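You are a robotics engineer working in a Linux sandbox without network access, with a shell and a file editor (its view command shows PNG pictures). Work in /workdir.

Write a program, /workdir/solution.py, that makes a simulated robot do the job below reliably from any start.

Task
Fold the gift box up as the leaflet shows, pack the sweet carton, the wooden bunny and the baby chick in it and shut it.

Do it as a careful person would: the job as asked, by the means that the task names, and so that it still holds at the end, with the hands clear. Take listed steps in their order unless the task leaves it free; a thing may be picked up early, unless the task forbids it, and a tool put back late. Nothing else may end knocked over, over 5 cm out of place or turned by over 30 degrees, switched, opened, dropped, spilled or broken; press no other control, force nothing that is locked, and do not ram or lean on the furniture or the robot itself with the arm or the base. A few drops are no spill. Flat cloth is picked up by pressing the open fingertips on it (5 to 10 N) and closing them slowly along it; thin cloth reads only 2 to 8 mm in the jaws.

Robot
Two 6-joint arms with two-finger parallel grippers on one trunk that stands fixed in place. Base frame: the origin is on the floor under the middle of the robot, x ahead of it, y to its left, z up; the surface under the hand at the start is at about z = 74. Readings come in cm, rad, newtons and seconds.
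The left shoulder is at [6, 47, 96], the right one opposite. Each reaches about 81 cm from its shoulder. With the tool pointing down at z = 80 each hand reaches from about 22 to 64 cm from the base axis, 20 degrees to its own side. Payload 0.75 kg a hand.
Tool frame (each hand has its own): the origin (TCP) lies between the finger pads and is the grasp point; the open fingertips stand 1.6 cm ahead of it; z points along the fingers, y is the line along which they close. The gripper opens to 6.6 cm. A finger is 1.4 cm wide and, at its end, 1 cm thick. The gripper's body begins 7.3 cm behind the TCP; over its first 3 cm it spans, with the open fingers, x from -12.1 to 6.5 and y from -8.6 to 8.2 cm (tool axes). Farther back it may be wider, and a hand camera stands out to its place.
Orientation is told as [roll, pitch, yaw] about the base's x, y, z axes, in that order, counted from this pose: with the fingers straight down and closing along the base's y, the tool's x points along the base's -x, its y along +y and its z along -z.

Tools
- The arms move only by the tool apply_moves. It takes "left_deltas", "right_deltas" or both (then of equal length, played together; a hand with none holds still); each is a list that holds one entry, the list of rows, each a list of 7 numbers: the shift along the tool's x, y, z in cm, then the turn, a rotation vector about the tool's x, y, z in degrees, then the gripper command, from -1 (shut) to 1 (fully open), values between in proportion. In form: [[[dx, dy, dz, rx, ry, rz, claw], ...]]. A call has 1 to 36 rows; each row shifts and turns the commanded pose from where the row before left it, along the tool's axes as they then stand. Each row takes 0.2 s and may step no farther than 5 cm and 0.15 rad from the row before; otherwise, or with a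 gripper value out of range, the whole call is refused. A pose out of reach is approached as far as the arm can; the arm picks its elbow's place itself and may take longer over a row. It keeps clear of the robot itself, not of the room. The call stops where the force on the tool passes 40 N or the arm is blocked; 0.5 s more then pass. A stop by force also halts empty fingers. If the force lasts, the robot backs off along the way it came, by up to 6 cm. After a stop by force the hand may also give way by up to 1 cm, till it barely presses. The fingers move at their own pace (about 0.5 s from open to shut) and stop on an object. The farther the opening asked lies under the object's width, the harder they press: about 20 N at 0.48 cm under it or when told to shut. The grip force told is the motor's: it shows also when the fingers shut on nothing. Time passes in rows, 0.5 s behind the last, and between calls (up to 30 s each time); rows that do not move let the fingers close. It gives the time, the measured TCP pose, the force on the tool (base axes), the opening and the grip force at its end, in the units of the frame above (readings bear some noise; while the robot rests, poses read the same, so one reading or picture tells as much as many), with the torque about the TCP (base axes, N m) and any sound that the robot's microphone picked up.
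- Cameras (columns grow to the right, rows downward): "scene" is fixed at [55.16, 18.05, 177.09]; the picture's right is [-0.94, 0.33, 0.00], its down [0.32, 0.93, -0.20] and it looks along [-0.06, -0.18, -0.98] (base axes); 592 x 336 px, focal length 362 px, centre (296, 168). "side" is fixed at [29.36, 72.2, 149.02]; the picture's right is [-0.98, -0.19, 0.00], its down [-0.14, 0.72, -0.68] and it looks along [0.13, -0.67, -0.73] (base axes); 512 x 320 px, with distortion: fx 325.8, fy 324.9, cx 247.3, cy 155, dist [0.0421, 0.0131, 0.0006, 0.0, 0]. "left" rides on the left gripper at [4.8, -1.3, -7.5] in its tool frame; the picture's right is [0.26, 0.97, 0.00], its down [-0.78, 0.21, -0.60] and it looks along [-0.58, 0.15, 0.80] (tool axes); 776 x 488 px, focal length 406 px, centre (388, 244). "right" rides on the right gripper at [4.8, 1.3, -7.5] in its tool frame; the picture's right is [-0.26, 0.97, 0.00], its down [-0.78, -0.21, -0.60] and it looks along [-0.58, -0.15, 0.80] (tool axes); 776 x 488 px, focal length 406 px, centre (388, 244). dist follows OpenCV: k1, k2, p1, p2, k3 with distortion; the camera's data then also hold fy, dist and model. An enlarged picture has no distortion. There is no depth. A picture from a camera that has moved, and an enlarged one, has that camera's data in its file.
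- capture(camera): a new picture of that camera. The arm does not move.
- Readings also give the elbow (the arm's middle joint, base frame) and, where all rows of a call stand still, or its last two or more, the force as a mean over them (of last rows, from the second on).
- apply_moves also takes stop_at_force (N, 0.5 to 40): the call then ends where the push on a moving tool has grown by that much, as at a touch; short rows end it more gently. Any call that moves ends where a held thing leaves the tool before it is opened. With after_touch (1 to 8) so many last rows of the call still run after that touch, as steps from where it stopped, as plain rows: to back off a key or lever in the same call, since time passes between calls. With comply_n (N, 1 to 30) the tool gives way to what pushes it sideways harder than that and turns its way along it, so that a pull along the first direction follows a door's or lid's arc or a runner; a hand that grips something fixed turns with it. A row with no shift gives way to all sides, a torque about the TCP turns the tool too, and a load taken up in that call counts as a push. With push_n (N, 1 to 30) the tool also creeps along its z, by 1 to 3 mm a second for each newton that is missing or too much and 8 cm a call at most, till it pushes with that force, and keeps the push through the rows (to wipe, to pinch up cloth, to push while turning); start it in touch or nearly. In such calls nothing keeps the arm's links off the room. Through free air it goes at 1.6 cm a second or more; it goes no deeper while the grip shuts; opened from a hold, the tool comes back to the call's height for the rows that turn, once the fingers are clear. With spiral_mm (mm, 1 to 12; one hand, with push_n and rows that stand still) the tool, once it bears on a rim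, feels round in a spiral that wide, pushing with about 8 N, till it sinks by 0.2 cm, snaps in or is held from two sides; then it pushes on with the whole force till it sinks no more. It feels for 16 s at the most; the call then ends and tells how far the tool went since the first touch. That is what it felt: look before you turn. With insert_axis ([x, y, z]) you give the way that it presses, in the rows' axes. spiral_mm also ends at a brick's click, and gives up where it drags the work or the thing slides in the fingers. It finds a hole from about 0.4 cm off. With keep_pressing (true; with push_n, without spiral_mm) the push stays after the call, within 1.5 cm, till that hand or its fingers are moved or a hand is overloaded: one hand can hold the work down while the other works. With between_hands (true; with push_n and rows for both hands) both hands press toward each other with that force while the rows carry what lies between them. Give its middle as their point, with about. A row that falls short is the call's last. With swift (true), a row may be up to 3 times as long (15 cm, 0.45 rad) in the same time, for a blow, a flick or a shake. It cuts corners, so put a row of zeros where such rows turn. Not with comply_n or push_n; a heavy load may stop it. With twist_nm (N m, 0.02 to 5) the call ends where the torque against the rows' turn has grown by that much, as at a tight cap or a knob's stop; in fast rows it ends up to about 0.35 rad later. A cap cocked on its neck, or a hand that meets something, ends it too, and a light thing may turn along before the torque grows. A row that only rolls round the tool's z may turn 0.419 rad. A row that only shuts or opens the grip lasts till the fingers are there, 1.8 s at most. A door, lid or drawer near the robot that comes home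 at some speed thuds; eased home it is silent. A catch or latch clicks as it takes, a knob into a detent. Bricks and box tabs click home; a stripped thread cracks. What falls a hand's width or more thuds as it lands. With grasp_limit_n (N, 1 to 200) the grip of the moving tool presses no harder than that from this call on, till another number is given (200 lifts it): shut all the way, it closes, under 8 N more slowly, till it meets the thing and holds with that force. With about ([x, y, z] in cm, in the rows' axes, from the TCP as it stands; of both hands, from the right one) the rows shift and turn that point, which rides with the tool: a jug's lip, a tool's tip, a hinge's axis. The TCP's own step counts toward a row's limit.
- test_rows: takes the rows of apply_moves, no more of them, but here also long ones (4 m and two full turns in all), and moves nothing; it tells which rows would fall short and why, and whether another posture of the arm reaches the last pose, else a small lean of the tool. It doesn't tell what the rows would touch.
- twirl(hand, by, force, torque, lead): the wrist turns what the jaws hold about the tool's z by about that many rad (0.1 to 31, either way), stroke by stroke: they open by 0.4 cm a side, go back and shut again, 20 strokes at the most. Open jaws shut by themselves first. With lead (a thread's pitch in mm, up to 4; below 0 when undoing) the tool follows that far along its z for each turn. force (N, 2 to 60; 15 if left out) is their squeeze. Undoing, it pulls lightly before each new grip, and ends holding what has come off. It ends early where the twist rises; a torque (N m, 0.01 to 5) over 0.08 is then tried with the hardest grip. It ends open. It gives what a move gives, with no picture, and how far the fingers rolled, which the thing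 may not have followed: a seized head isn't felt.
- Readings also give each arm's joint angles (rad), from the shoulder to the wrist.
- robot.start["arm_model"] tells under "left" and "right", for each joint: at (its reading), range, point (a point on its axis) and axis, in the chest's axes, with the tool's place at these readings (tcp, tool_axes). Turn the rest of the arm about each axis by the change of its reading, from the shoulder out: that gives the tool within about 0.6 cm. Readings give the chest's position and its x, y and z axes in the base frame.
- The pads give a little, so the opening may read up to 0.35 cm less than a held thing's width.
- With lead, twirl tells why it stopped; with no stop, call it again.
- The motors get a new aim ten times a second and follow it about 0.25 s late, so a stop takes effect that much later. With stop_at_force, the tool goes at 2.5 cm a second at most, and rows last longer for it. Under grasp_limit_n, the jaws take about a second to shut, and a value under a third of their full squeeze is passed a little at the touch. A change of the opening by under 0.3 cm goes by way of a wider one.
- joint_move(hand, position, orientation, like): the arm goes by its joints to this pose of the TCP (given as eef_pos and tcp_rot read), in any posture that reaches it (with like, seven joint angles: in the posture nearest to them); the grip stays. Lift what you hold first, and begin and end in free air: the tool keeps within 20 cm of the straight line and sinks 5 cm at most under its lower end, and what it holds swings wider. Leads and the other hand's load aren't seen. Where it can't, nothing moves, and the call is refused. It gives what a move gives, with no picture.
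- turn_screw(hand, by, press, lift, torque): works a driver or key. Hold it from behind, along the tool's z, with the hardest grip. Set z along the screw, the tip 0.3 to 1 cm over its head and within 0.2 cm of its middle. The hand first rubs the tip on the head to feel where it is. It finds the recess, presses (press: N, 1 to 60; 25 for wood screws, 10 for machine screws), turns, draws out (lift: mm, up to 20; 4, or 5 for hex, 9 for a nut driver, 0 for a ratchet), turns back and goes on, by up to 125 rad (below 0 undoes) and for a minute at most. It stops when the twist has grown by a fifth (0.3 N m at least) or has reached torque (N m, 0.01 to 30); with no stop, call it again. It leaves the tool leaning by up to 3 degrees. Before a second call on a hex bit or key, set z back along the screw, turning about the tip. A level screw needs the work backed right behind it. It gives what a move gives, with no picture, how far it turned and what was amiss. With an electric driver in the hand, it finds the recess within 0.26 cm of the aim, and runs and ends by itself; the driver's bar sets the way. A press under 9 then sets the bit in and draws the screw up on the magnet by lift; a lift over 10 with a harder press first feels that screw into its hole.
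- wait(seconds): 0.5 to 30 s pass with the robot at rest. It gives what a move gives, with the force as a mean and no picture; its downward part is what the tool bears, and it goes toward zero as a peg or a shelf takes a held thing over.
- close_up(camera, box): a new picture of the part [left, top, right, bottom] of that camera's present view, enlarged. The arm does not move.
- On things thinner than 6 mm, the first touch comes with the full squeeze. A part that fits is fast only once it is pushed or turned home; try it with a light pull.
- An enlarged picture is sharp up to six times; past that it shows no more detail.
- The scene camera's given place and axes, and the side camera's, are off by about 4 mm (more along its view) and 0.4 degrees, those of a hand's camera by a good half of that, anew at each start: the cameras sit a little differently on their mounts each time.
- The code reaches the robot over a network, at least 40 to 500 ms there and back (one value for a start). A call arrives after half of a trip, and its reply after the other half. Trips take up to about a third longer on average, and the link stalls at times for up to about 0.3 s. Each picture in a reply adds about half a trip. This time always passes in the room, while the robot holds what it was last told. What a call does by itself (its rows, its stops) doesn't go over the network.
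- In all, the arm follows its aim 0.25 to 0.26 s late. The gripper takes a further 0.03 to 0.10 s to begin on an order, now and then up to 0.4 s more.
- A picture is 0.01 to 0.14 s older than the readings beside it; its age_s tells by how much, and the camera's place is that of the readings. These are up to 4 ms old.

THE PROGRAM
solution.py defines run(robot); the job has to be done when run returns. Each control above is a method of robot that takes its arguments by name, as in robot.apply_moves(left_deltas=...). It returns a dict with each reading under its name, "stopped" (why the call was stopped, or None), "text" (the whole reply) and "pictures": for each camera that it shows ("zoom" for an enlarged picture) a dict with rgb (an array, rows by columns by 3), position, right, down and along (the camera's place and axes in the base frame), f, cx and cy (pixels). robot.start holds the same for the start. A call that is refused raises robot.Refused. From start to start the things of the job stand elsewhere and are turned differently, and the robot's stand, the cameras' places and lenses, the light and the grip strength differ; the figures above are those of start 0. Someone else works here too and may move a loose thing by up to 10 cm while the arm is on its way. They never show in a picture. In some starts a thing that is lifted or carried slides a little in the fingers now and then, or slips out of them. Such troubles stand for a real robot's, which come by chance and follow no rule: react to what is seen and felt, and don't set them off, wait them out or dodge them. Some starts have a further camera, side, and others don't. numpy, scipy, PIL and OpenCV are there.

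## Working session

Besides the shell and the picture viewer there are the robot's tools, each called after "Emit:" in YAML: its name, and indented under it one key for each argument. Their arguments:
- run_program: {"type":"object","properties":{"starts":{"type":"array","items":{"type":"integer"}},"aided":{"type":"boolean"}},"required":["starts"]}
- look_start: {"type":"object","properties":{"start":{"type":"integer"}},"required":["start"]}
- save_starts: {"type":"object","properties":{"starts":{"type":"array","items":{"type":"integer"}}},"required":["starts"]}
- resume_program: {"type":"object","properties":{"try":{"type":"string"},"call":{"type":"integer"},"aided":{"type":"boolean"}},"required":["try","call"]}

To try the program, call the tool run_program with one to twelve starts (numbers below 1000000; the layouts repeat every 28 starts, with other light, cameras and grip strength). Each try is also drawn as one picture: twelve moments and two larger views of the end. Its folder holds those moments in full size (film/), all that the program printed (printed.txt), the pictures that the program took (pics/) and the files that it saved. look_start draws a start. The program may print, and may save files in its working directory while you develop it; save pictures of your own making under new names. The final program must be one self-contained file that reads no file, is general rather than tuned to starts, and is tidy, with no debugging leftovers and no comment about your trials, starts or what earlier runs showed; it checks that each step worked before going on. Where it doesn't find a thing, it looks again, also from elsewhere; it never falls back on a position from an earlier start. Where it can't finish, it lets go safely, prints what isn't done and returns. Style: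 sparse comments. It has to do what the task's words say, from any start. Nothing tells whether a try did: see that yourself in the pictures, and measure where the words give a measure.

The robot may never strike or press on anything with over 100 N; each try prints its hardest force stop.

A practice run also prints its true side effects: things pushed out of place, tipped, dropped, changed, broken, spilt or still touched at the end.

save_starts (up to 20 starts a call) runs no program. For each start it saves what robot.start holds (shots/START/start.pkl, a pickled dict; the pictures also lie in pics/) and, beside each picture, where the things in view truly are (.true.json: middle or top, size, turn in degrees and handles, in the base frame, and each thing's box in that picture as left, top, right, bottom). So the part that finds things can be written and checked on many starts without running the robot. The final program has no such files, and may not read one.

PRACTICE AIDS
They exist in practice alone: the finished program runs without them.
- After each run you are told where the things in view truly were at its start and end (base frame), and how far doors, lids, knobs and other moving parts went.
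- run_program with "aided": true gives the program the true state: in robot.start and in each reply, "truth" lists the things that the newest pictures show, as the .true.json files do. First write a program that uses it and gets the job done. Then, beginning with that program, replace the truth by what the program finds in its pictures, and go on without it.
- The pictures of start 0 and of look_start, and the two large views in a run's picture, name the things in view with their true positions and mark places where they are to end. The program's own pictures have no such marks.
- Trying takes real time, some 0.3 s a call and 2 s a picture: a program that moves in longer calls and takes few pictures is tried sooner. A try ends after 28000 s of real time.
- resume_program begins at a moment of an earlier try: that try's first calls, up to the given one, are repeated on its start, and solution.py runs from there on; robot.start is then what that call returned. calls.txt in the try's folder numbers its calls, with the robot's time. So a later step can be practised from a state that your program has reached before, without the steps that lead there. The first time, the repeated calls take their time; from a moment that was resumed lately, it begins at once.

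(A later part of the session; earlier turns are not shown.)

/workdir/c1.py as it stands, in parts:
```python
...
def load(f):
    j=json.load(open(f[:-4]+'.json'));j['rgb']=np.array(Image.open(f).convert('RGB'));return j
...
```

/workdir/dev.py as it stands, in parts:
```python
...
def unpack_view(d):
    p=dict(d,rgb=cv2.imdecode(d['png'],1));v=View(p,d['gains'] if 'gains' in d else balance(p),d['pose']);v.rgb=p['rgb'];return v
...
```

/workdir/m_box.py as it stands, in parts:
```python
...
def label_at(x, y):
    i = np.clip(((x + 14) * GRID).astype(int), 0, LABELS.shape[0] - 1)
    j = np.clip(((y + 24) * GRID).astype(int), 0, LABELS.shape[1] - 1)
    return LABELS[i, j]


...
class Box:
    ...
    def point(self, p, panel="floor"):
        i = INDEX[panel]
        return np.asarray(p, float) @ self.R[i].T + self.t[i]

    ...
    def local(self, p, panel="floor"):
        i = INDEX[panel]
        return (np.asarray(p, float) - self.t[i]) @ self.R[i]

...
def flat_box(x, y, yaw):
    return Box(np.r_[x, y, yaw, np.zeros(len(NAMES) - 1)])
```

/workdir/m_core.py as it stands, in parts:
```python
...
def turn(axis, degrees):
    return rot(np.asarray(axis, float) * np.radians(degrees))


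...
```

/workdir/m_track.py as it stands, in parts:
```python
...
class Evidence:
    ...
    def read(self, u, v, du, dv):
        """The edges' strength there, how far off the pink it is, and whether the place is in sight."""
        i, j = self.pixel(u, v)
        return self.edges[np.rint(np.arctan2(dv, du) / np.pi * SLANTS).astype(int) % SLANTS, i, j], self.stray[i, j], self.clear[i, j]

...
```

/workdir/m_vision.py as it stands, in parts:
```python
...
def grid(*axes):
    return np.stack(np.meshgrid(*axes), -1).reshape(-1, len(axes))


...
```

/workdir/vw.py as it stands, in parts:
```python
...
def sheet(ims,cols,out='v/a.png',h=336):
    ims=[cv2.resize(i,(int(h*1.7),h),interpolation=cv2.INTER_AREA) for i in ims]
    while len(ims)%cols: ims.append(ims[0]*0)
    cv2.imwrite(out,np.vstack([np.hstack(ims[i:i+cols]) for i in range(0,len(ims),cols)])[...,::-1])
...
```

View /workdir/runs/077_start1016/film.png

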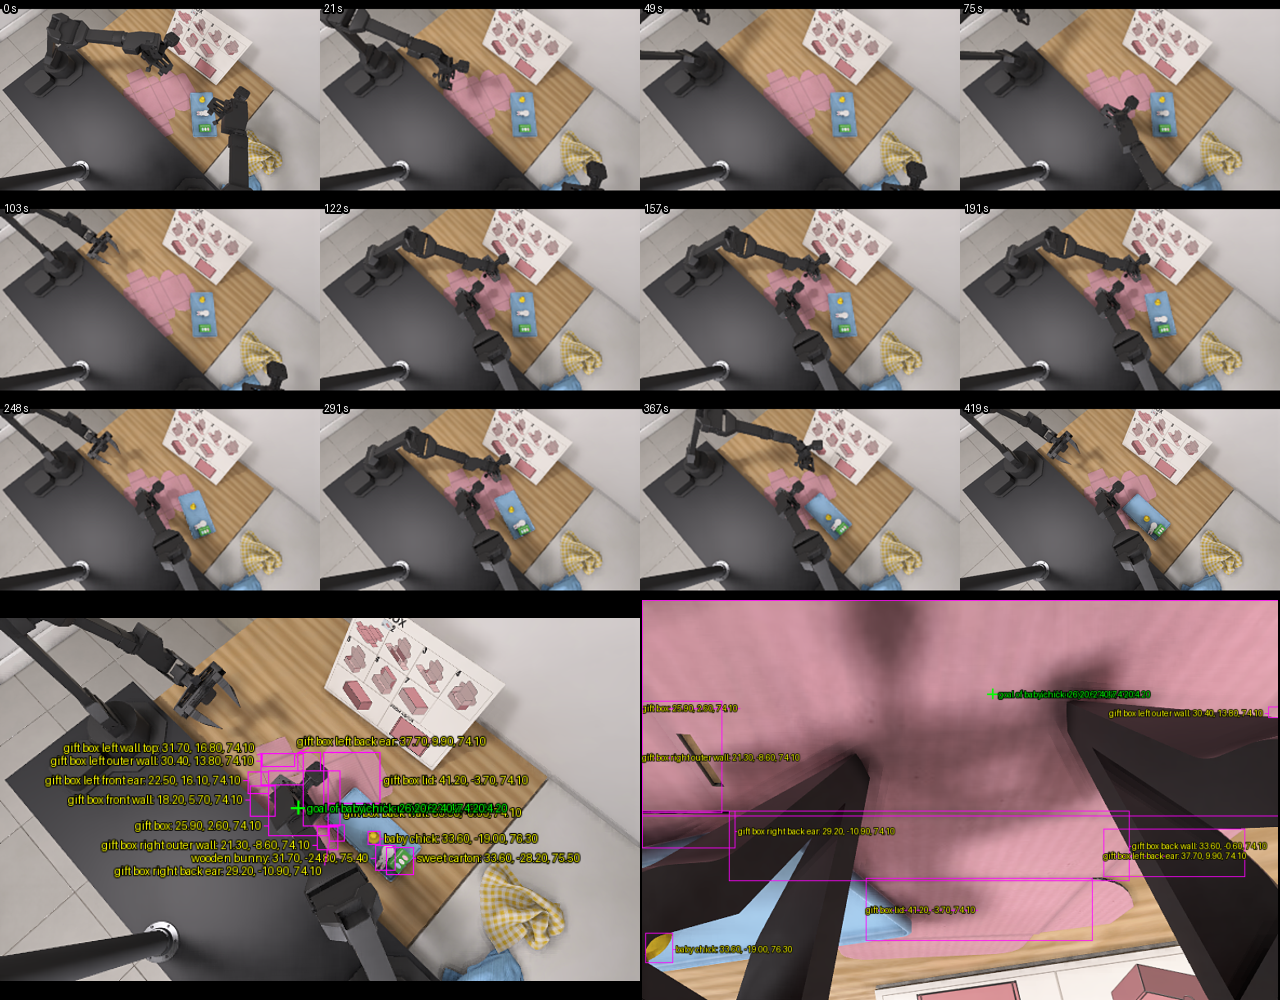

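```bash
cd /workdir; ls runs/077_start1016/pics | head -8; ls runs/077_start1016/film; cat vw.py; cat m_room.py | head -90
```

```text
000_left.json
000_left.png
000_right.json
000_right.png
000_scene.json
000_scene.png
000_side.json
000_side.png
00_0s.png
01_21s.png
02_49s.png
03_75s.png
04_103s.png
05_122s.png
06_157s.png
07_191s.png
08_248s.png
09_291s.png
10_367s.png
11_419s.png
import sys
from dev import *
import glob
def draw(v,box,col=(0,255,255),im=None):
    im=v.rgb.copy() if im is None else im
    k,lift,u,n,b=seen_edges(v,box)
    for p in u: cv2.circle(im,tuple(np.round(p-.5).astype(int)),0,col,-1)
    return im
def sheet(ims,cols,out='v/a.png',h=336):
    ims=[cv2.resize(i,(int(h*1.7),h),interpolation=cv2.INTER_AREA) for i in ims]
    while len(ims)%cols: ims.append(ims[0]*0)
    cv2.imwrite(out,np.vstack([np.hstack(ims[i:i+cols]) for i in range(0,len(ims),cols)])[...,::-1])
if __name__=='__main__':
    ims=[]
    for f in sys.argv[1:]:
        r=pickle.load(open(glob.glob('runs/'+f)[0],'rb'));V=[unpack_view(d) for d in r['views']];print(f,r['kind'],r['state'],[(v.size,v.f) for v in V])
        ims+=[draw(v,Box(r['state'])) for v in V]+[V[0].rgb*0]*(3-len(V))
    sheet(ims,3)
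from m_box import *

# ---------------------------------------------------------------- clearance
PLATFORM_EDGE, PLATFORM_TOP = 17.0, 83.0


def gap_of(grip):
    return 3.3 * (grip + 1)


def grip_of(gap):
    return gap / 3.3 - 1


@cache
def hand_blocks(grip, loaded=False):
    """The gripper's half y > 0 as blocks in the frame of its fingertips: middles and half sizes. The first four are a finger."""
    g = gap_of(grip) / 2
    spans = [(-w, w, g, g + t, near, far) for w, t, near, far in [(0.7, 1.0, 0, 2.5), (1.5, 1.6, 2.5, 4.5), (2.6, 2.5, 4.5, 7), (3.0, 2.5, 7, 9)]]
    spans += [(-3, 3, -8.6, 8.6, 8.9, 12), (3, 6.5, -3, 3, 8.5, 11.5), (-12.3, -3, -2.8, 2.8, 10.5, 16), (-3.2, 3.2, -3.5, 3.5, 12, 24)]
    spans += [(-3.3, 3.3, -g, g, -0.5, 1.5)] * loaded
    spans = np.array(spans, np.float32).reshape(-1, 3, 2) * np.float32([[1], [1], [-1]])
    return spans.mean(2), np.abs(spans[:, :, 1] - spans[:, :, 0]) / 2


@cache
def hand_points(grip):
    points = []
    for middle, half in zip(*hand_blocks(grip)):
        grid = np.stack(np.meshgrid(*[np.linspace(-1, 1, 2 + int(h)) for h in half]), -1).reshape(-1, 3)
        points.append(middle + grid[np.abs(grid).max(1) == 1] * half)
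    points = np.concatenate(points)
    points = points[points[:, 1] >= 0]
    return np.r_[points, points * [1, -1, 1]]


def panel_points():
    x, y = (a.ravel() for a in np.meshgrid(np.arange(-10.5, 28, 1.5), np.arange(-21, 22, 1.5)))
    label = label_at(x, y)
    return np.r_[label[label >= 0], EDGE_PANEL[::2]], np.r_[np.c_[x, y, 0 * x][label >= 0], EDGE_AT[::2]]


SPOT_PANEL, SPOT_AT = panel_points()


def box_cloud(box, touched=()):
    """Points on the card, each with the first block of the hand that has to keep off it."""
    first = np.where(np.isin(SPOT_PANEL, [INDEX[name] for name in touched]), 3, 0)
    return np.c_[np.einsum("nij,nj->ni", box.R[SPOT_PANEL], SPOT_AT) + box.t[SPOT_PANEL], first].astype(np.float32)


def arm_cloud(arm, p, R, grip):
    elbow, wrist = arm.posture(p, R)[2], p - arm.hand * R[:, 2]
    ring = 3.2 * np.array([(np.cos(a), np.sin(a), 0) for a in np.arange(8) * np.pi / 4]) @ tool_axes(wrist - elbow, Z + 0.01 * X).T
    points = np.r_[hand_points(grip) @ R.T + p, (np.linspace(elbow, wrist, 12)[:, None] + ring).reshape(-1, 3)]
    return np.c_[points, np.zeros(len(points))].astype(np.float32)


def off_platform(p, R, grip):
    out = hand_points(grip) @ R.T + p - [PLATFORM_EDGE, 0, PLATFORM_TOP]
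    return np.maximum(out[:, 0], out[:, 2]).min()


def leeway(arm, p, R, grip, force=(0, 0, 0)):
    """How readily the robot takes the command for this pose, which it keeps off its platform by its own readings; on the scale of a clearance."""
    q = arm.posture(p, R)[0] - arm.offset
    return 2 * off_platform(*arm.fk(q - (arm.slack(q, force)[1] if np.any(force) else 0)), grip) - 0.4


def clearance(arm, p, R, grip, cloud, elbow, loaded=False):
    """How near the hand and the forearm come to these points and the platform, and the hand behind its tips to the table."""
    middle, half = hand_blocks(grip, loaded)
    local = np.float32(R.T) @ cloud[:, :3].T - np.float32(R.T @ p)[:, None]
    x, y, z = local
    close = x * x + y * y + (z + 11) ** 2 < 280
    d = np.abs(np.array([x[close], np.abs(y[close]), z[close]]) - middle[:, :, None]) - half[:, :, None]
    d = np.sqrt((np.maximum(d, 0) ** 2).sum(1)) + np.minimum(d.max(1), 0)
    near = d[np.arange(len(d))[:, None] >= cloud[close, 3]].min(initial=5.0)
    low = p + (middle * [1, 0, 1]) @ R.T - (half + middle * Y) @ np.abs(R.T)
    near = min(near, low[1:, 2].min() - TABLE)
    if (np.maximum(low[:, 0] - PLATFORM_EDGE, low[:, 2] - PLATFORM_TOP) < 2.5).any():
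        near = min(near, off_platform(p, R, grip), leeway(arm, p, R, grip))
    link = np.float32(R.T @ (elbow - p) + arm.hand * Z)
    z = z + np.float32(arm.hand)
    t = np.clip((x * link[0] + y * link[1] + z * link[2]) / (link @ link), 0, 1)
    return float(min(near, np.sqrt(((x - t * link[0]) ** 2 + (y - t * link[1]) ** 2 + (z - t * link[2]) ** 2).min(initial=1e4)) - 4.0))
```

```bash
cd /workdir; cat > t4.py <<'E'
from vw import *
import glob
fs=sorted(glob.glob('runs/077_start1016/look_*.pkl'));print([f[-8:-4] for f in fs])
ims=[]
for f in [fs[0],fs[2],fs[3],fs[4]]:
    r=pickle.load(open(f,'rb'));V=[unpack_view(d) for d in r['views']]
    ims+=[V[0].rgb,V[-1].rgb]
sheet(ims,2,h=400)
E
python3 t4.py
```

```text
['0046', '0051', '0067', '0081', '0095', '0109', '0122', '0135', '0149', '0164', '0180']
```

View /workdir/v/a.png

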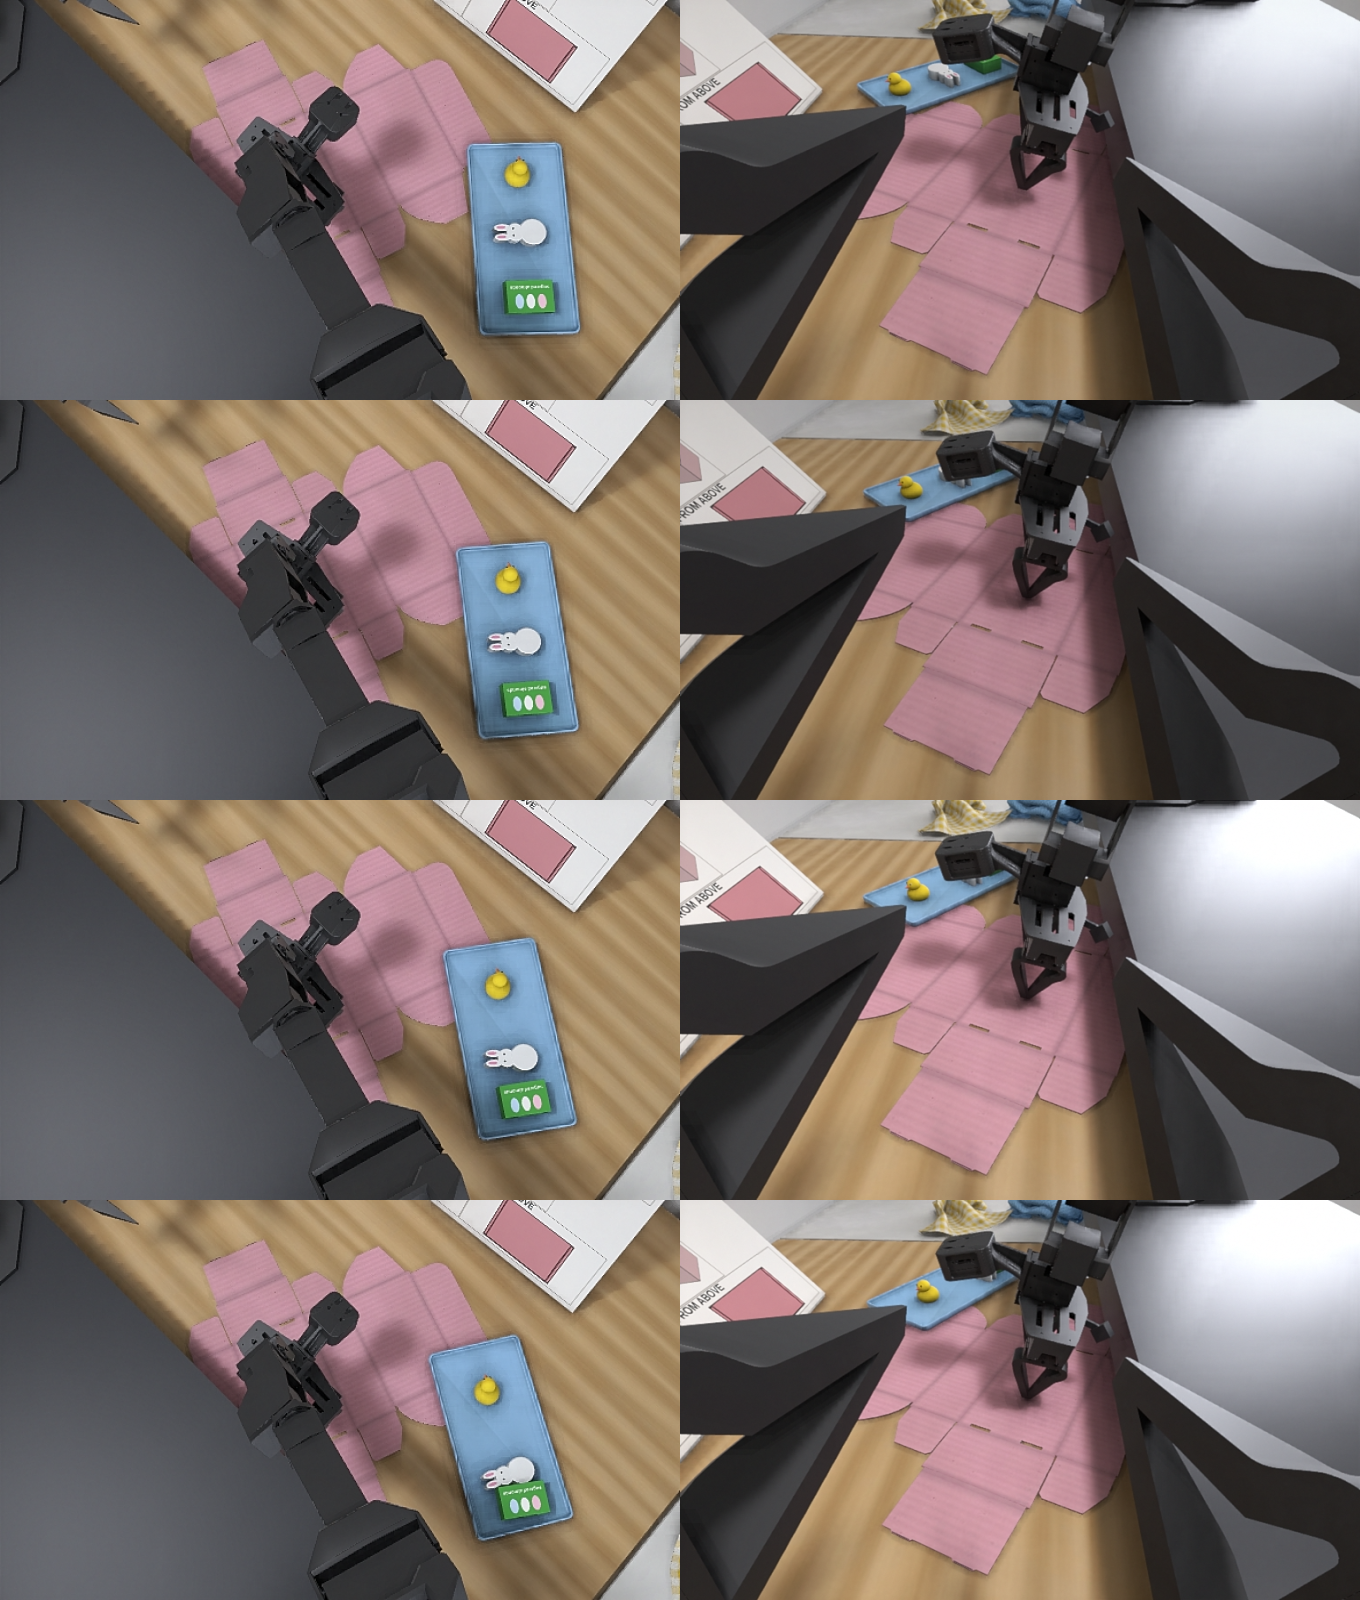

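```bash
cd /workdir; ls shots/8 shots/8/pics; python3 -c "
import json,glob
d=json.load(open(glob.glob('shots/8/pics/*scene.true.json')[0]))
for t in (d if isinstance(d,list) else d.get('things',d)): print(t)
" | cut -c1-250; cat m_vision.py
```

```text
shots/8:
pics
start.pkl

shots/8/pics:
000_left.json
000_left.png
000_left.true.json
000_right.json
000_right.png
000_right.true.json
000_scene.json
000_scene.png
000_scene.true.json
000_side.json
000_side.png
000_side.true.json
{'name': 'gift box', 'centre': [25.9, 2.6, 74.1], 'size': [18.1, 10.7, 0.2], 'yaw': -110.0, 'tilt': 0, 'foot_top_z': [74.0, 74.2], 'box': [204, 170, 286, 228]}
{'name': 'sweet carton', 'centre': [36.5, -29.6, 75.5], 'size': [6.0, 4.0, 2.2], 'yaw': 135.0, 'tilt': 0, 'foot_top_z': [74.4, 76.7], 'box': [358, 156, 387, 183]}
{'name': 'gift box inside', 'top': [26.3, 2.5, 74.2], 'size': [14.2, 8.1], 'yaw': -110.0}
{'name': 'wooden bunny', 'centre': [41.9, -23.4, 75.4], 'size': [3.4, 6.9, 1.8], 'yaw': 45.0, 'tilt': 0, 'foot_top_z': [74.5, 76.3], 'box': [338, 138, 361, 160]}
{'name': 'baby chick', 'centre': [47.9, -18.1, 76.3], 'size': [3.4, 3.8, 3.5], 'yaw': 135.0, 'tilt': 0, 'foot_top_z': [74.6, 78.1], 'box': [324, 120, 337, 134]}
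{'name': 'gift tray', 'centre': [42.1, -23.9, 74.6], 'size': [13.0, 25.0, 1.0], 'yaw': 135.0, 'tilt': 0, 'foot_top_z': [74.0, 75.2], 'box': [302, 105, 400, 198]}
{'name': 'gift box back wall', 'centre': [33.8, -0.2, 74.1], 'moves': 'turns', 'axis': [-0.34, -0.94, 0.0], 'pivot': [30.9, 0.8, 74.1], 'now': -0.0, 'shut_open': [90.0, 0.0], 'box': [224, 151, 295, 197]}
{'name': 'gift box front wall', 'centre': [18.1, 5.4, 74.1], 'moves': 'turns', 'axis': [0.34, 0.94, 0.0], 'pivot': [20.9, 4.4, 74.1], 'now': 0.0, 'shut_open': [90.0, 0.0], 'box': [196, 207, 247, 226]}
{'name': 'checked napkin', 'centre': [46.5, -60.1, 75.5], 'corners': [[33.2, -60.8, 76.0], [50.5, -69.1, 74.2], [53.4, -49.0, 74.5], [48.8, -46.5, 75.3]], 'top_z': 79.1, 'box': [435, 122, 513, 188]}
{'name': 'gift box left back ear', 'centre': [37.4, 10.3, 74.1], 'handles': [[37.6, 12.2, 74.1]], 'moves': 'turns', 'axis': [0.94, -0.34, 0.0], 'pivot': [36.8, 8.1, 74.1], 'now': -0.0, 'shut_open': [90.0, 0.0], 'box': [208, 150, 234, 170]}
{'name': 'gift box left outer wall', 'centre': [30.0, 14.0, 74.1], 'moves': 'turns', 'axis': [0.94, -0.34, 0.0], 'pivot': [29.0, 11.1, 74.1], 'now': -0.0, 'shut_open': [90.0, 0.0], 'box': [183, 162, 223, 207]}
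{'name': 'gift box right lid wing', 'centre': [38.0, -12.9, 74.1], 'handles': [[38.3, -15.3, 74.1]], 'moves': 'turns', 'axis': [-0.94, 0.34, 0.0], 'pivot': [38.6, -10.8, 74.1], 'now': 0.1, 'shut_open': [90.0, 0.0], 'box': [293, 144, 323, 176]}
{'name': 'gift box right back ear', 'centre': [29.8, -10.7, 74.1], 'handles': [[28.8, -12.3, 74.1]], 'moves': 'turns', 'axis': [-0.94, 0.34, 0.0], 'pivot': [30.8, -8.6, 74.1], 'now': 0.0, 'shut_open': [90.0, 0.0], 'box': [286, 177, 310, 203]}
{'name': 'gift box right outer wall', 'centre': [21.8, -8.8, 74.1], 'moves': 'turns', 'axis': [-0.94, 0.34, 0.0], 'pivot': [22.8, -5.9, 74.1], 'now': 0.1, 'shut_open': [90.0, 0.0], 'box': [272, 197, 308, 229]}
{'name': 'gift box lid', 'centre': [41.5, -3.0, 74.1], 'moves': 'turns', 'axis': [-0.34, -0.94, 0.0], 'pivot': [36.6, -1.3, 74.1], 'now': -0.0, 'shut_open': [90.0, 0.0], 'box': [237, 126, 309, 176]}
{'name': 'gift box left wall top', 'centre': [31.1, 17.0, 74.1], 'moves': 'turns', 'axis': [0.94, -0.34, 0.0], 'pivot': [31.0, 16.8, 74.1], 'now': 0.0, 'shut_open': [90.0, 0.0], 'box': [182, 162, 202, 196]}
from m_box import *

# ---------------------------------------------------------------- pictures


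def sample(image, uv, outside=0.0):
    return map_coordinates(image, [uv[..., 1] - 0.5, uv[..., 0] - 0.5], order=1, cval=outside)


def hues(r, g, b):
    return np.log((r + 6) / (g + 6)), np.log((b + 6) / (g + 6))


def balance(picture):
    """The gains for red, green and blue that give card and table in this picture their usual hues."""
    smooth = cv2.GaussianBlur(picture["rgb"].astype(np.float32), (0, 0), 1.5)
    lit = (smooth.max(2) > 70) & (smooth.max(2) < 250)
    counts = np.histogram2d(*(hue[lit] for hue in hues(*cv2.split(smooth))), 150, [(-1.5, 1.5)] * 2)[0]
    counts = cv2.GaussianBlur(counts, (0, 0), 1.3)
    both = counts[6:, 18:] * counts[:-6, :-18]
    red, blue = np.array(np.unravel_index(both.argmax(), both.shape)) * 0.02 - 1.49 - [0.21, -0.29]
    gains = np.exp([-red, 0, -blue])
    return gains / gains.prod() ** (1 / 3)


class View:
    def __init__(self, picture, gains, pose=None):
        self.picture = picture
        self.f, self.centre = picture["f"], np.array([picture["cx"], picture["cy"]])
        self.size = np.array(picture["rgb"].shape[1::-1])
        self.p, self.R = pose or told_pose(picture)
        raw = cv2.GaussianBlur(picture["rgb"].astype(np.float32), (0, 0), 0.8)
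        r, g, b = cv2.split(raw * np.float32(gains))
        middle, clipped = np.clip(r, np.minimum(g, b), np.maximum(g, b)), np.moveaxis(raw > 247, 2, 0)
        r, g, b = (np.where(full, np.maximum(channel, middle), channel) for channel, full in zip((r, g, b), clipped))
        self.lr, self.lb = lr, lb = hues(r, g, b)
        self.green, self.magenta = g, r + b - 2 * g
        self.pink = np.float32((lr + lb > 0.17) & (lr > 0.1) & (r > 45) | clipped[0] & (lr > 0.05) & (lb > 0.025))
        self.wood = np.float32((lb < -0.13) & (lr + lb < 0.1) & (r > 50))
        self.blue = np.float32((lb - lr > 0.2) & (lb > 0.03) & (b > 60))
        self.pale = np.float32((np.abs(lr) < 0.13) & (np.abs(lb) < 0.13) & (g > 100))
        self.dark = np.uint8((g < 110) & (np.abs(r - g) < 22) & (np.abs(b - g) < 18))

    def project(self, P, pose=None):
        p, R = pose or (self.p, self.R)
        d = (np.asarray(P, float) - p) @ R
        return self.centre + self.f * d[..., :2] / np.maximum(d[..., 2:], 0.1)

    def rays(self, uv):
        d = (np.asarray(uv, float) - self.centre) / self.f
        return np.concatenate([d, np.ones_like(d[..., :1])], -1) @ self.R.T

    def on_level(self, uv, z):
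        d = self.rays(uv)
        return self.p + d * (z - self.p[2]) / d[..., 2:]


def told_pose(picture):
    axes = np.column_stack([picture["right"], picture["down"], picture["along"]])
    return np.array(picture["position"], float), Rotation.from_matrix(axes).as_matrix()


def grid(*axes):
    return np.stack(np.meshgrid(*axes), -1).reshape(-1, len(axes))


def shifted(pose, d):
    return pose[0] + d[:3], rot(d[3:]) @ pose[1]


def find_blank(view):
    """Matches the flat blank's shape to the pink on the table. Gives the box and the share of it that is seen."""
    cells = 2
    gx, gy = np.meshgrid(np.arange(-20, 100, 1 / cells), np.arange(-70, 80, 1 / cells), indexing="ij")
    uv = view.project(np.dstack([gx, gy, np.full(gx.shape, TABLE + CARD)]))
    pink, wood = sample(view.pink, uv), sample(view.wood, uv)
    tx, ty = np.meshgrid(*[np.arange(-30 * cells, 30 * cells + 1) / cells] * 2, indexing="ij")
    best = (-np.inf,)
    for yaw in range(-180, 180, 3):
        c, s = np.cos(np.radians(yaw)), np.sin(np.radians(yaw))
        shape = (label_at(c * tx + s * ty, c * ty - s * tx) >= 0).astype(np.float32)
        score = cv2.matchTemplate(pink - wood, shape, cv2.TM_CCORR) / shape.sum()
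        i, j = np.unravel_index(score.argmax(), score.shape)
        if score[i, j] > best[0]:
            best = (score[i, j], gx[i, j] + 30, gy[i, j] + 30, yaw)
    return flat_box(*best[1:]), best[0]


def seen_edges(view, box):
    """The box's edge points in sight: index, side of the card, pixel, outward normal, what lies beyond."""
    k = np.arange(len(EDGE_AT))
    R = box.R[EDGE_PANEL]
    P = box.edges(k, np.zeros(len(k)))
    along, out = np.einsum("nij,nj->ni", R, EDGE_ALONG), np.einsum("nij,nj->ni", R, EDGE_OUT)
    u = view.project(P)
    t = view.project(P + 0.01 * along) - u
    n = unit(np.c_[t[:, 1], -t[:, 0]] + 1e-12)
    n *= np.where(((view.project(P + 0.01 * out) - u) * n).sum(1) < 0, -1, 1)[:, None]
    lift = CARD / 2 * np.sign(((view.project(P + 0.01 * R[:, :, 2]) - u) * n).sum(1))
    depth = (P - view.p) @ view.R[:, 2]
    reach = (0.3 * view.f / np.maximum(depth, 1))[:, None]
    first = box.cast(view.p, view.rays(u - 0.3 * reach * n))[1]
    inside = box.cast(view.p, view.rays(u - reach * n))[0]
    beyond = box.cast(view.p, view.rays(u + reach * n))[0]
    ok = (depth > 3) & (first > depth - 0.5) & (inside >= 0) & (u > 4).all(1) & (u < view.size - 4).all(1)
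    ok &= np.linalg.norm(t, axis=1) > 0.3 * 0.01 * view.f / np.maximum(depth, 1)
    k, lift = k[ok], lift[ok]
    return k, lift, view.project(box.edges(k, lift)), n[ok], beyond[ok]


def nearest_step(strength, t, reach):
    """Where along each line the strongest step lies, near ones preferred."""
    j = (strength * np.exp(-0.5 * (t / reach) ** 2)).argmax(1)
    w = np.where(np.abs(np.arange(len(t)) - j[:, None]) <= 2, np.maximum(strength, 0) ** 2, 0)
    return w @ t / (w.sum(1) + 1e-9), strength[np.arange(len(j)), j] > 0


def outline_points(view, u, n, reach, beyond):
    t = np.arange(-reach - 3, reach + 3.01, 0.5)
    line = u[:, None] + n[:, None] * t[:, None]
    pink, other, m = sample(view.pink, line), sample(beyond, line), sample(view.magenta, line)
    strength = np.where((pink[:, :-12] > 0.9) & (other[:, 12:] > 0.9), m[:, 4:-8] - m[:, 8:-4], 0)
    d, ok = nearest_step(strength, t[6:-6], reach)
    return u + n * d[:, None], ok


def locate_camera(view, box, search):
    """Fits the camera's pose to the flat blank. Gives the pose and its covariance, or None."""
    told = (view.p, view.R)
    d = np.zeros(6)
    flat = np.flatnonzero(label_at(*(EDGE_AT + 0.9 * EDGE_OUT).T[:2]) < 0)
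    if search:
        score = cv2.GaussianBlur(view.pink - view.wood, (0, 0), 4)
        inner, outer = (box.point(EDGE_AT[flat[::2]] + s * EDGE_OUT[flat[::2]]) for s in (-0.9, 0.9))
        shifts = grid(*[np.arange(-search, search + 1, 5)] * 2)[:, None]
        best = -np.inf
        for roll in np.radians(np.arange(-10, 11, 2.5)):
            for ahead in (-2, 0, 2):
                trial = np.r_[ahead * view.R[:, 2], roll * view.R[:, 2]]
                pose = shifted(told, trial)
                s = (sample(score, view.project(inner, pose) + shifts) - sample(score, view.project(outer, pose) + shifts)).sum(1)
                if s.max() > best:
                    best, (du, dv) = s.max(), shifts[s.argmax(), 0] / view.f
                    d = trial + np.r_[0, 0, 0, dv * view.R[:, 0] - du * view.R[:, 1]]
    for reach in (20, 16, 12, 8, 5, 3, 3):
        view.p, view.R = shifted(told, d)
        k, lift, u, n, _ = seen_edges(view, box)
        target, ok = outline_points(view, u, n, reach, view.wood)
        ok &= np.isin(k, flat)
        if ok.sum() < 40:
            return None
        P, target, n = box.edges(k[ok], lift[ok]), target[ok], n[ok]
        fit = least_squares(lambda d: np.r_[((view.project(P, shifted(told, d)) - target) * n).sum(1), 0.1 * d[:3]],
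                            d, loss="cauchy", f_scale=max(0.5, reach / 6))
        d = fit.x
    if np.median(np.abs(fit.fun)) > 0.5 or np.percentile(np.abs(fit.fun), 85) > 1.2:
        return None
    view.p, view.R = shifted(told, d)
    return (view.p, view.R), 0.4 ** 2 * np.linalg.inv(fit.jac.T @ fit.jac)


# ---------------------------------------------------------------- the table and the things on it
CELL = 0.5
TABLE_X, TABLE_Y = np.meshgrid(np.arange(10, 85, CELL), np.arange(-55, 55, CELL), indexing="ij")


def blobs(mask, close):
    mask = cv2.morphologyEx(mask.astype(np.uint8), cv2.MORPH_CLOSE, np.ones((close, close), np.uint8))
    return sorted(cv2.findContours(mask, cv2.RETR_EXTERNAL, cv2.CHAIN_APPROX_SIMPLE)[0], key=cv2.contourArea, reverse=True)


def hull(mask, area):
    """The cells within the convex hull of all patches of at least that many square cm."""
    mask = cv2.morphologyEx(mask.astype(np.uint8), cv2.MORPH_OPEN, np.ones((2, 2), np.uint8))
    patches = [outline for outline in blobs(mask, 3) if cv2.contourArea(outline) * CELL ** 2 > area]
    return cv2.fillPoly(0 * mask, [cv2.convexHull(np.concatenate(patches))] if patches else [], 1) > 0


def survey(view):
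    """How far each cell of the table is from its edge, the tray and the leaflet, and points on these two."""
    uv = view.project(np.dstack([TABLE_X, TABLE_Y, np.full(TABLE_X.shape, TABLE + 0.4)]))
    table = hull(sample(view.wood + view.pink, uv) > 0.5, 250)
    tray = hull((sample(view.blue, uv) > 0.5) & table, 15)
    paper = hull((sample(view.pale, uv) > 0.5) & table & ~tray & (TABLE_X > 48), 60)
    beyond = np.cumsum(paper, 0) > 0
    foot = (np.cumsum(beyond, 0) == 1) & (np.arange(TABLE_Y.shape[1]) % 4 == 0)
    rim = tray & (np.indices(tray.shape) % 3 == 0).all(0)
    points = [np.c_[TABLE_X[m] + 0.45 * z, TABLE_Y[m], np.tile([TABLE + z, m is rim], (m.sum(), 1))] for m, z in [(rim, 1)] + [(foot, z) for z in range(0, 28, 3)]]
    free = (table & ~tray & ~beyond).astype(np.uint8)
    return cv2.distanceTransform(free, cv2.DIST_L2, 5) * CELL, np.concatenate(points).astype(np.float32)


def prism(outline, height):
    return np.array([(x, y, z) for x, y in outline for z in (0, height)], float)


def disc(x, radius):
    return [(x + radius * np.cos(a), radius * np.sin(a)) for a in np.arange(16) * np.pi / 8]


def ball(x, z, radius, half):
    return np.array([(*p, z + half * np.sin(a)) for a in np.linspace(-1.5, 1.5, 7) for p in disc(x, radius * np.cos(a))])


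# each gift as convex parts, with the origin under the point where it is gripped and its width along y
GIFTS = {
    "carton": [prism(mirrored([(3, 2), (-3, 2)]), 2.2)],
    "bunny": [prism(disc(-0.4, 1.7), 1.8), prism(disc(2.1, 1.15), 1.8), prism(mirrored([(2.6, 0.9), (4.3, 1.0), (4.8, 0.55)]), 1.8)],
    "chick": [ball(0, 1.3, 1.7, 1.3), ball(0.65, 2.45, 1.05, 1.05)],
}


class Gift:
    def __init__(self, name, foot, heading):
        self.name, self.foot, self.heading = name, np.array(foot, float), heading
        self.parts = [part @ turn(Z, heading).T + foot for part in GIFTS[name]]
        self.width = 2 * float(GIFTS[name][0][:, 1].max())

    def cloud(self):
        points = np.concatenate([np.r_[part[::3], (part[::3] + part.mean(0)) / 2] if len(part) > 12 else np.linspace(part, np.roll(part, 2, 0), 4).reshape(-1, 3)
                                 for part in self.parts])
        return np.c_[points, np.zeros(len(points))].astype(np.float32)

    def shadow(self, view, corner, shape):
        mask = np.zeros(shape, np.uint8)
        for part in self.parts:
            cv2.fillConvexPoly(mask, cv2.convexHull(np.round((view.project(part) - corner - 0.5) * 8).astype(np.int32)), 1, shift=3)
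        return mask


def middle_of(mask):
    m = cv2.moments(mask, True)
    return np.array([m["m10"], m["m01"]]) / max(m["m00"], 1) + 0.5


def find_gift(view, name, level):
    """The gift whose outline best matches a patch of its colour, or None. level(p) is the height of what it would stand on there."""
    lr, lb, green = view.lr, view.lb, view.green
    colour = {"carton": (lr < -0.15) & (lr + lb < -0.35) & (green > 40),
              "bunny": (lr > -0.09) & (lb > -0.16) & (lr + lb < 0.16) & (green > 95),
              "chick": (lb < -0.58) & (lr > -0.08) & (green > 50)}[name]
    best, half = (0.62, None), np.concatenate(GIFTS[name]).mean(0)[2]
    for outline in blobs(cv2.morphologyEx(colour.astype(np.uint8), cv2.MORPH_OPEN, np.ones((2, 2), np.uint8)), 3)[:40]:
        u, v, w, h = cv2.boundingRect(outline)
        spot = view.on_level([u + w / 2, v + h / 2], TABLE + half)
        z, scale = level(spot), view.f / np.linalg.norm(spot - view.p)
        if z is None or not (2.5 < max(w, h) / scale < 12 and cv2.contourArea(outline) > 5 * scale ** 2):
            continue
        corner, shape = np.array([u - w // 2, v - h // 2]), (2 * h, 2 * w)
        patch = cv2.fillPoly(np.zeros(shape, np.uint8), [outline - corner], 1)
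        target = view.on_level(corner + middle_of(patch), z + half)

        def match(heading):
            gift = Gift(name, target - half * Z, heading)
            for _ in range(2):
                gift = Gift(name, gift.foot + target - view.on_level(corner + middle_of(gift.shadow(view, corner, shape)), z + half), heading)
            mask = gift.shadow(view, corner, shape)
            return (mask & patch).sum() / (mask | patch).sum(), gift
        found = max(map(match, range(0, 360, 15)), key=lambda m: m[0])
        found = max(map(match, found[1].heading + np.arange(-9, 10, 1.5)), key=lambda m: m[0])
        beak = np.argwhere((lr > 0.45) & (lb < -0.6))[:, ::-1] + 0.5 if name == "chick" else []
        beak = [d for d in view.on_level(beak, z + 2.45) - found[1].foot if 1.2 < math.hypot(*d[:2]) < 2.6] if len(beak) else []
        if len(beak) > 2:
            found = found[0], match(np.degrees(math.atan2(*np.median(beak, 0)[1::-1])))[1]
        best = max(best, found, key=lambda m: m[0])
    return best[1]
```

```bash
cd /workdir; cat > lay2.py <<'E'
import json,glob
from m_job import *
ims=[]
for n in range(28):
    T={}
    for f in glob.glob(f'shots/{n}/pics/*.true.json'):
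        d=json.load(open(f))
        for t in (d if isinstance(d,list) else d.get('things',d)): T[t['name']]=t
    b=T['gift box'];box=flat_box(*b['centre'][:2],b['yaw']+90)
    if 'gift tray' not in T: print(n,'no tray');continue
    t=T['gift tray'];Rt=turn(Z,t['yaw'])
    g=grid(np.linspace(-6.5,6.5,53),np.linspace(-12.5,12.5,101));P=np.c_[g,0*g[:,0]]@Rt.T+t['centre']
    L=box.local(P);lab=label_at(L[:,0],L[:,1])
    E=box.point(EDGE_AT);d=np.linalg.norm(E[:,None,:2]-P[None,::3,:2],axis=2).min()
    cs=np.array([(x,y,0) for x,y in((-6.5,-12.5),(6.5,-12.5),(6.5,12.5),(-6.5,12.5))])@Rt.T+t['centre']
    print(n,'box',np.round(box.state[:3],1),'tray',t['centre'],t['yaw'],t['tilt'],'gap %.1f'%d,{NAMES[k]:round((lab==k).sum()/16,1) for k in set(lab) if k>=0})
    im=np.full((300,260,3),255,np.uint8);px=lambda p:np.round(np.c_[(45-p[:,1])*2.9,(85-p[:,0])*3.6]).astype(np.int32)
    px=lambda p:np.round(np.c_[(48-p[:,1])*2.8,(90-p[:,0])*2.8]).astype(np.int32)
    for k,(_,_,_,o) in PANELS.items(): cv2.polylines(im,[px(box.point(np.c_[o,np.zeros(len(o))]))],True,(200,0,200))
    cv2.polylines(im,[px(cs)],True,(255,100,0),2)
    for k in T:
        if 'leaflet' in k: cv2.circle(im,tuple(px(np.array([T[k]['centre']]))[0]),4,(0,0,0))
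    cv2.line(im,*map(tuple,px(np.array([[17,60],[17,-60]]))),(0,0,0))
    cv2.putText(im,str(n),(5,20),0,.6,(0,0,0));ims.append(im[:240])
while len(ims)%7: ims.append(ims[0]*0)
cv2.imwrite('v/a.png',np.vstack([np.hstack(ims[i:i+7]) for i in range(0,len(ims),7)]))
E
python3 lay2.py
```

```text
0 box [36.9 21.  -6. ] tray [50.5, -17.6, 74.5] -46.0 0 gap 10.1 {}
1 box [ 32.3  12.7 -12. ] tray [39.1, -25.0, 74.5] -67.0 0 gap 9.8 {}
2 box [ 28.3   2.4 -25. ] tray [34.7, -30.3, 74.5] -64.0 0 gap 2.2 {}
3 no tray
4 no tray
5 box [34.9  8.1  3. ] tray [52.5, -24.0, 74.5] -12.0 0 gap 6.5 {}
6 no tray
7 box [37.9 15.8 -8. ] tray [48.5, -30.1, 74.5] 90.0 0 gap 17.6 {}
8 box [ 25.9   2.6 -20. ] tray [42.1, -23.9, 74.6] 135.0 0 gap 0.1 {'tuck': np.float64(7.6)}
9 no tray
10 box [30.8 11.4 31. ] tray [39.4, -29.1, 74.5] -10.0 0 gap 6.9 {}
11 box [31.2  9.9 -9. ] tray [33.9, -26.4, 74.5] -173.0 0 gap 2.1 {}
12 no tray
13 no tray
14 box [ 28.5   5.3 -22. ] tray [44.5, -24.5, 74.6] 20.0 0 gap 0.0 {'right wing': np.float64(7.1)}
15 no tray
16 no tray
17 no tray
18 box [ 25.2   8.6 -27. ] tray [35.4, -24.8, 74.5] -73.0 0 gap 5.2 {}
19 box [33.7 10.3 22. ] tray [47.7, -23.1, 74.5] -167.0 0 gap 1.4 {}
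20 box [ 25.9  13.3 -10. ] tray [39.9, -19.5, 74.5] 93.0 0 gap 5.2 {}
21 box [ 33.1  17.9 -10. ] tray [43.0, -15.3, 74.5] -123.0 0 gap 1.2 {}
22 box [38.1 10.8  7. ] tray [40.9, -30.1, 74.5] -16.0 0 gap 5.4 {}
23 no tray
24 box [ 36.8  11.9 -24. ] tray [50.2, -21.0, 74.5] -98.0 0 gap 6.1 {}
25 box [35.7 19.3 24. ] tray [39.7, -26.6, 74.5] 113.0 0 gap 15.7 {}
26 box [ 33.   20.3 -11. ] tray [45.8, -15.6, 74.5] 95.0 0 gap 8.6 {}
27 box [24.3 15.5  9. ] tray [51.6, -28.3, 74.5] 114.0 0 gap 22.8 {}
```

View /workdir/v/a.png

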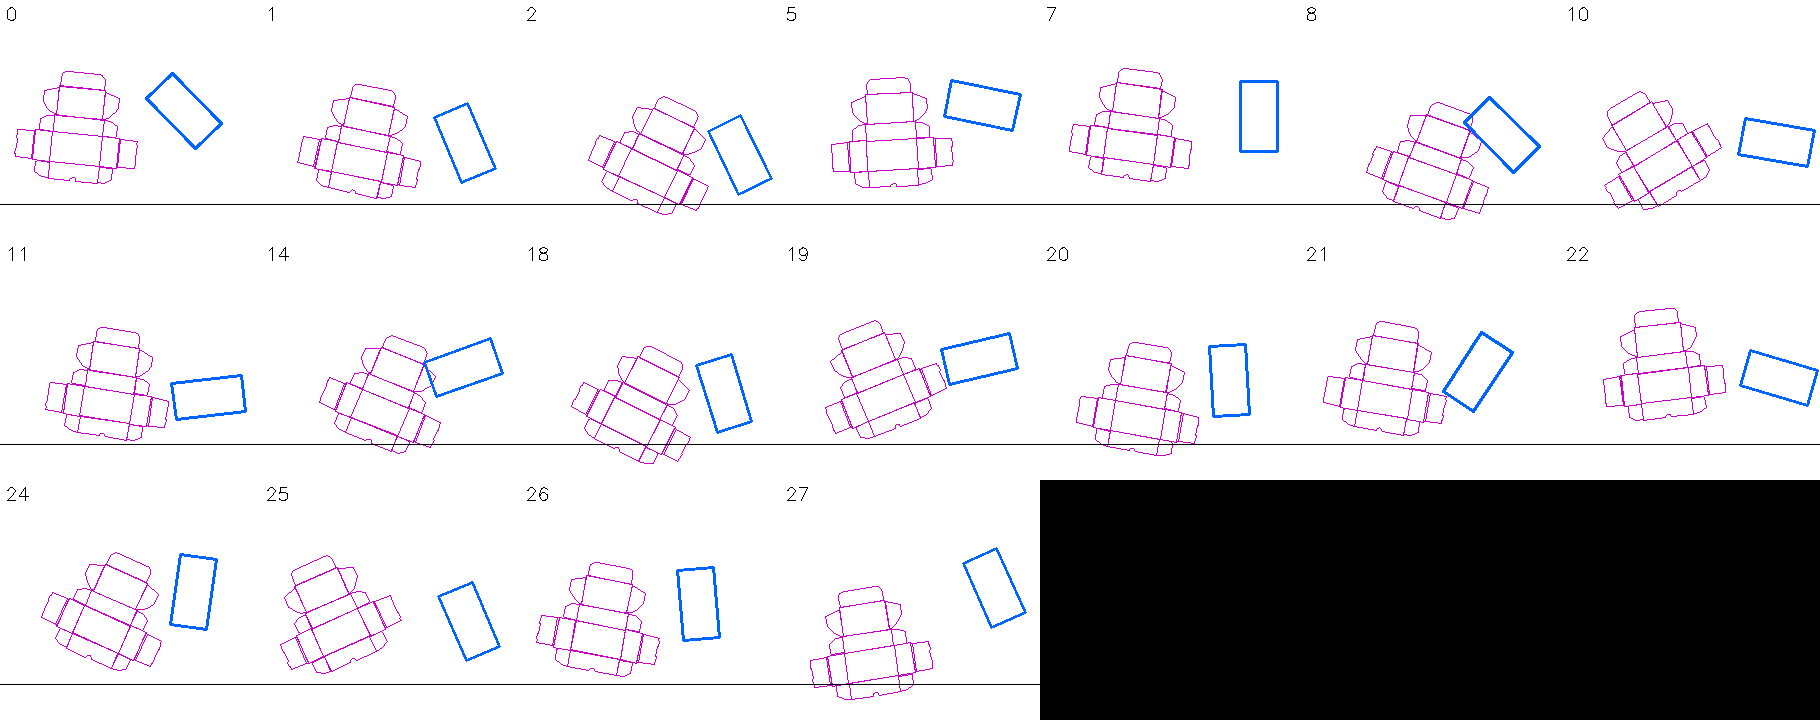

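```bash
cd /workdir; python3 - <<'E'
s=open('lay2.py').read()
s=s.replace("if 'gift tray' not in T: print(n,'no tray');continue","""if 'gift tray' in T: continue
    G=[np.array(T[k]['centre']) for k in('sweet carton','wooden bunny','baby chick') if k in T]
    if len(G)<3:
        st=pickle.load(open(f'shots/{n}/start.pkl','rb'));print(n,'few',[k for k in T if 'box' not in k],G);
    if len(G)<2: continue
    a,c=max(((a,c) for a in G for c in G),key=lambda p:np.linalg.norm(p[0]-p[1]))
    T['gift tray']=dict(centre=list(np.round((a+c)/2,1)),yaw=np.degrees(np.arctan2(*(c-a)[1::-1]))+90,tilt=0)""").replace('import json','import pickle,json')
exec(s)
E
```

```text
3 box [ 32.3   2.9 -15. ] tray [np.float64(43.8), np.float64(-34.3), np.float64(75.8)] 18.323261285024017 0 gap 5.5 {}
4 box [36.9 14.2 -1. ] tray [np.float64(57.0), np.float64(-16.6), np.float64(75.8)] 216.72860131202555 0 gap 3.1 {}
6 box [26.1  3.2 -4. ] tray [np.float64(41.3), np.float64(-26.8), np.float64(75.8)] 155.32313682966293 0 gap 1.6 {}
9 box [ 35.7  10.9 -17. ] tray [np.float64(50.5), np.float64(-31.3), np.float64(75.8)] -4.236394799058857 0 gap 11.2 {}
12 box [38.  19.7  5. ] tray [np.float64(54.6), np.float64(-21.3), np.float64(75.8)] 102.144278049567 0 gap 15.3 {}
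13 box [33.5 16.  14. ] tray [np.float64(36.4), np.float64(-21.2), np.float64(75.8)] 126.23487190579289 0 gap 4.6 {}
15 box [30.1 15.3 16. ] tray [np.float64(52.4), np.float64(-6.6), np.float64(75.8)] -2.827124578161275 0 gap 0.9 {}
16 box [ 33.9   8.1 -23. ] tray [np.float64(52.4), np.float64(-37.2), np.float64(75.8)] 95.32275070776824 0 gap 19.5 {}
17 box [32.6  5.6 20. ] tray [np.float64(39.5), np.float64(-31.4), np.float64(75.8)] 267.52579553182954 0 gap 8.7 {}
23 box [37.1 17.2  8. ] tray [np.float64(37.6), np.float64(-21.2), np.float64(75.8)] 83.26951606538434 0 gap 9.8 {}
```

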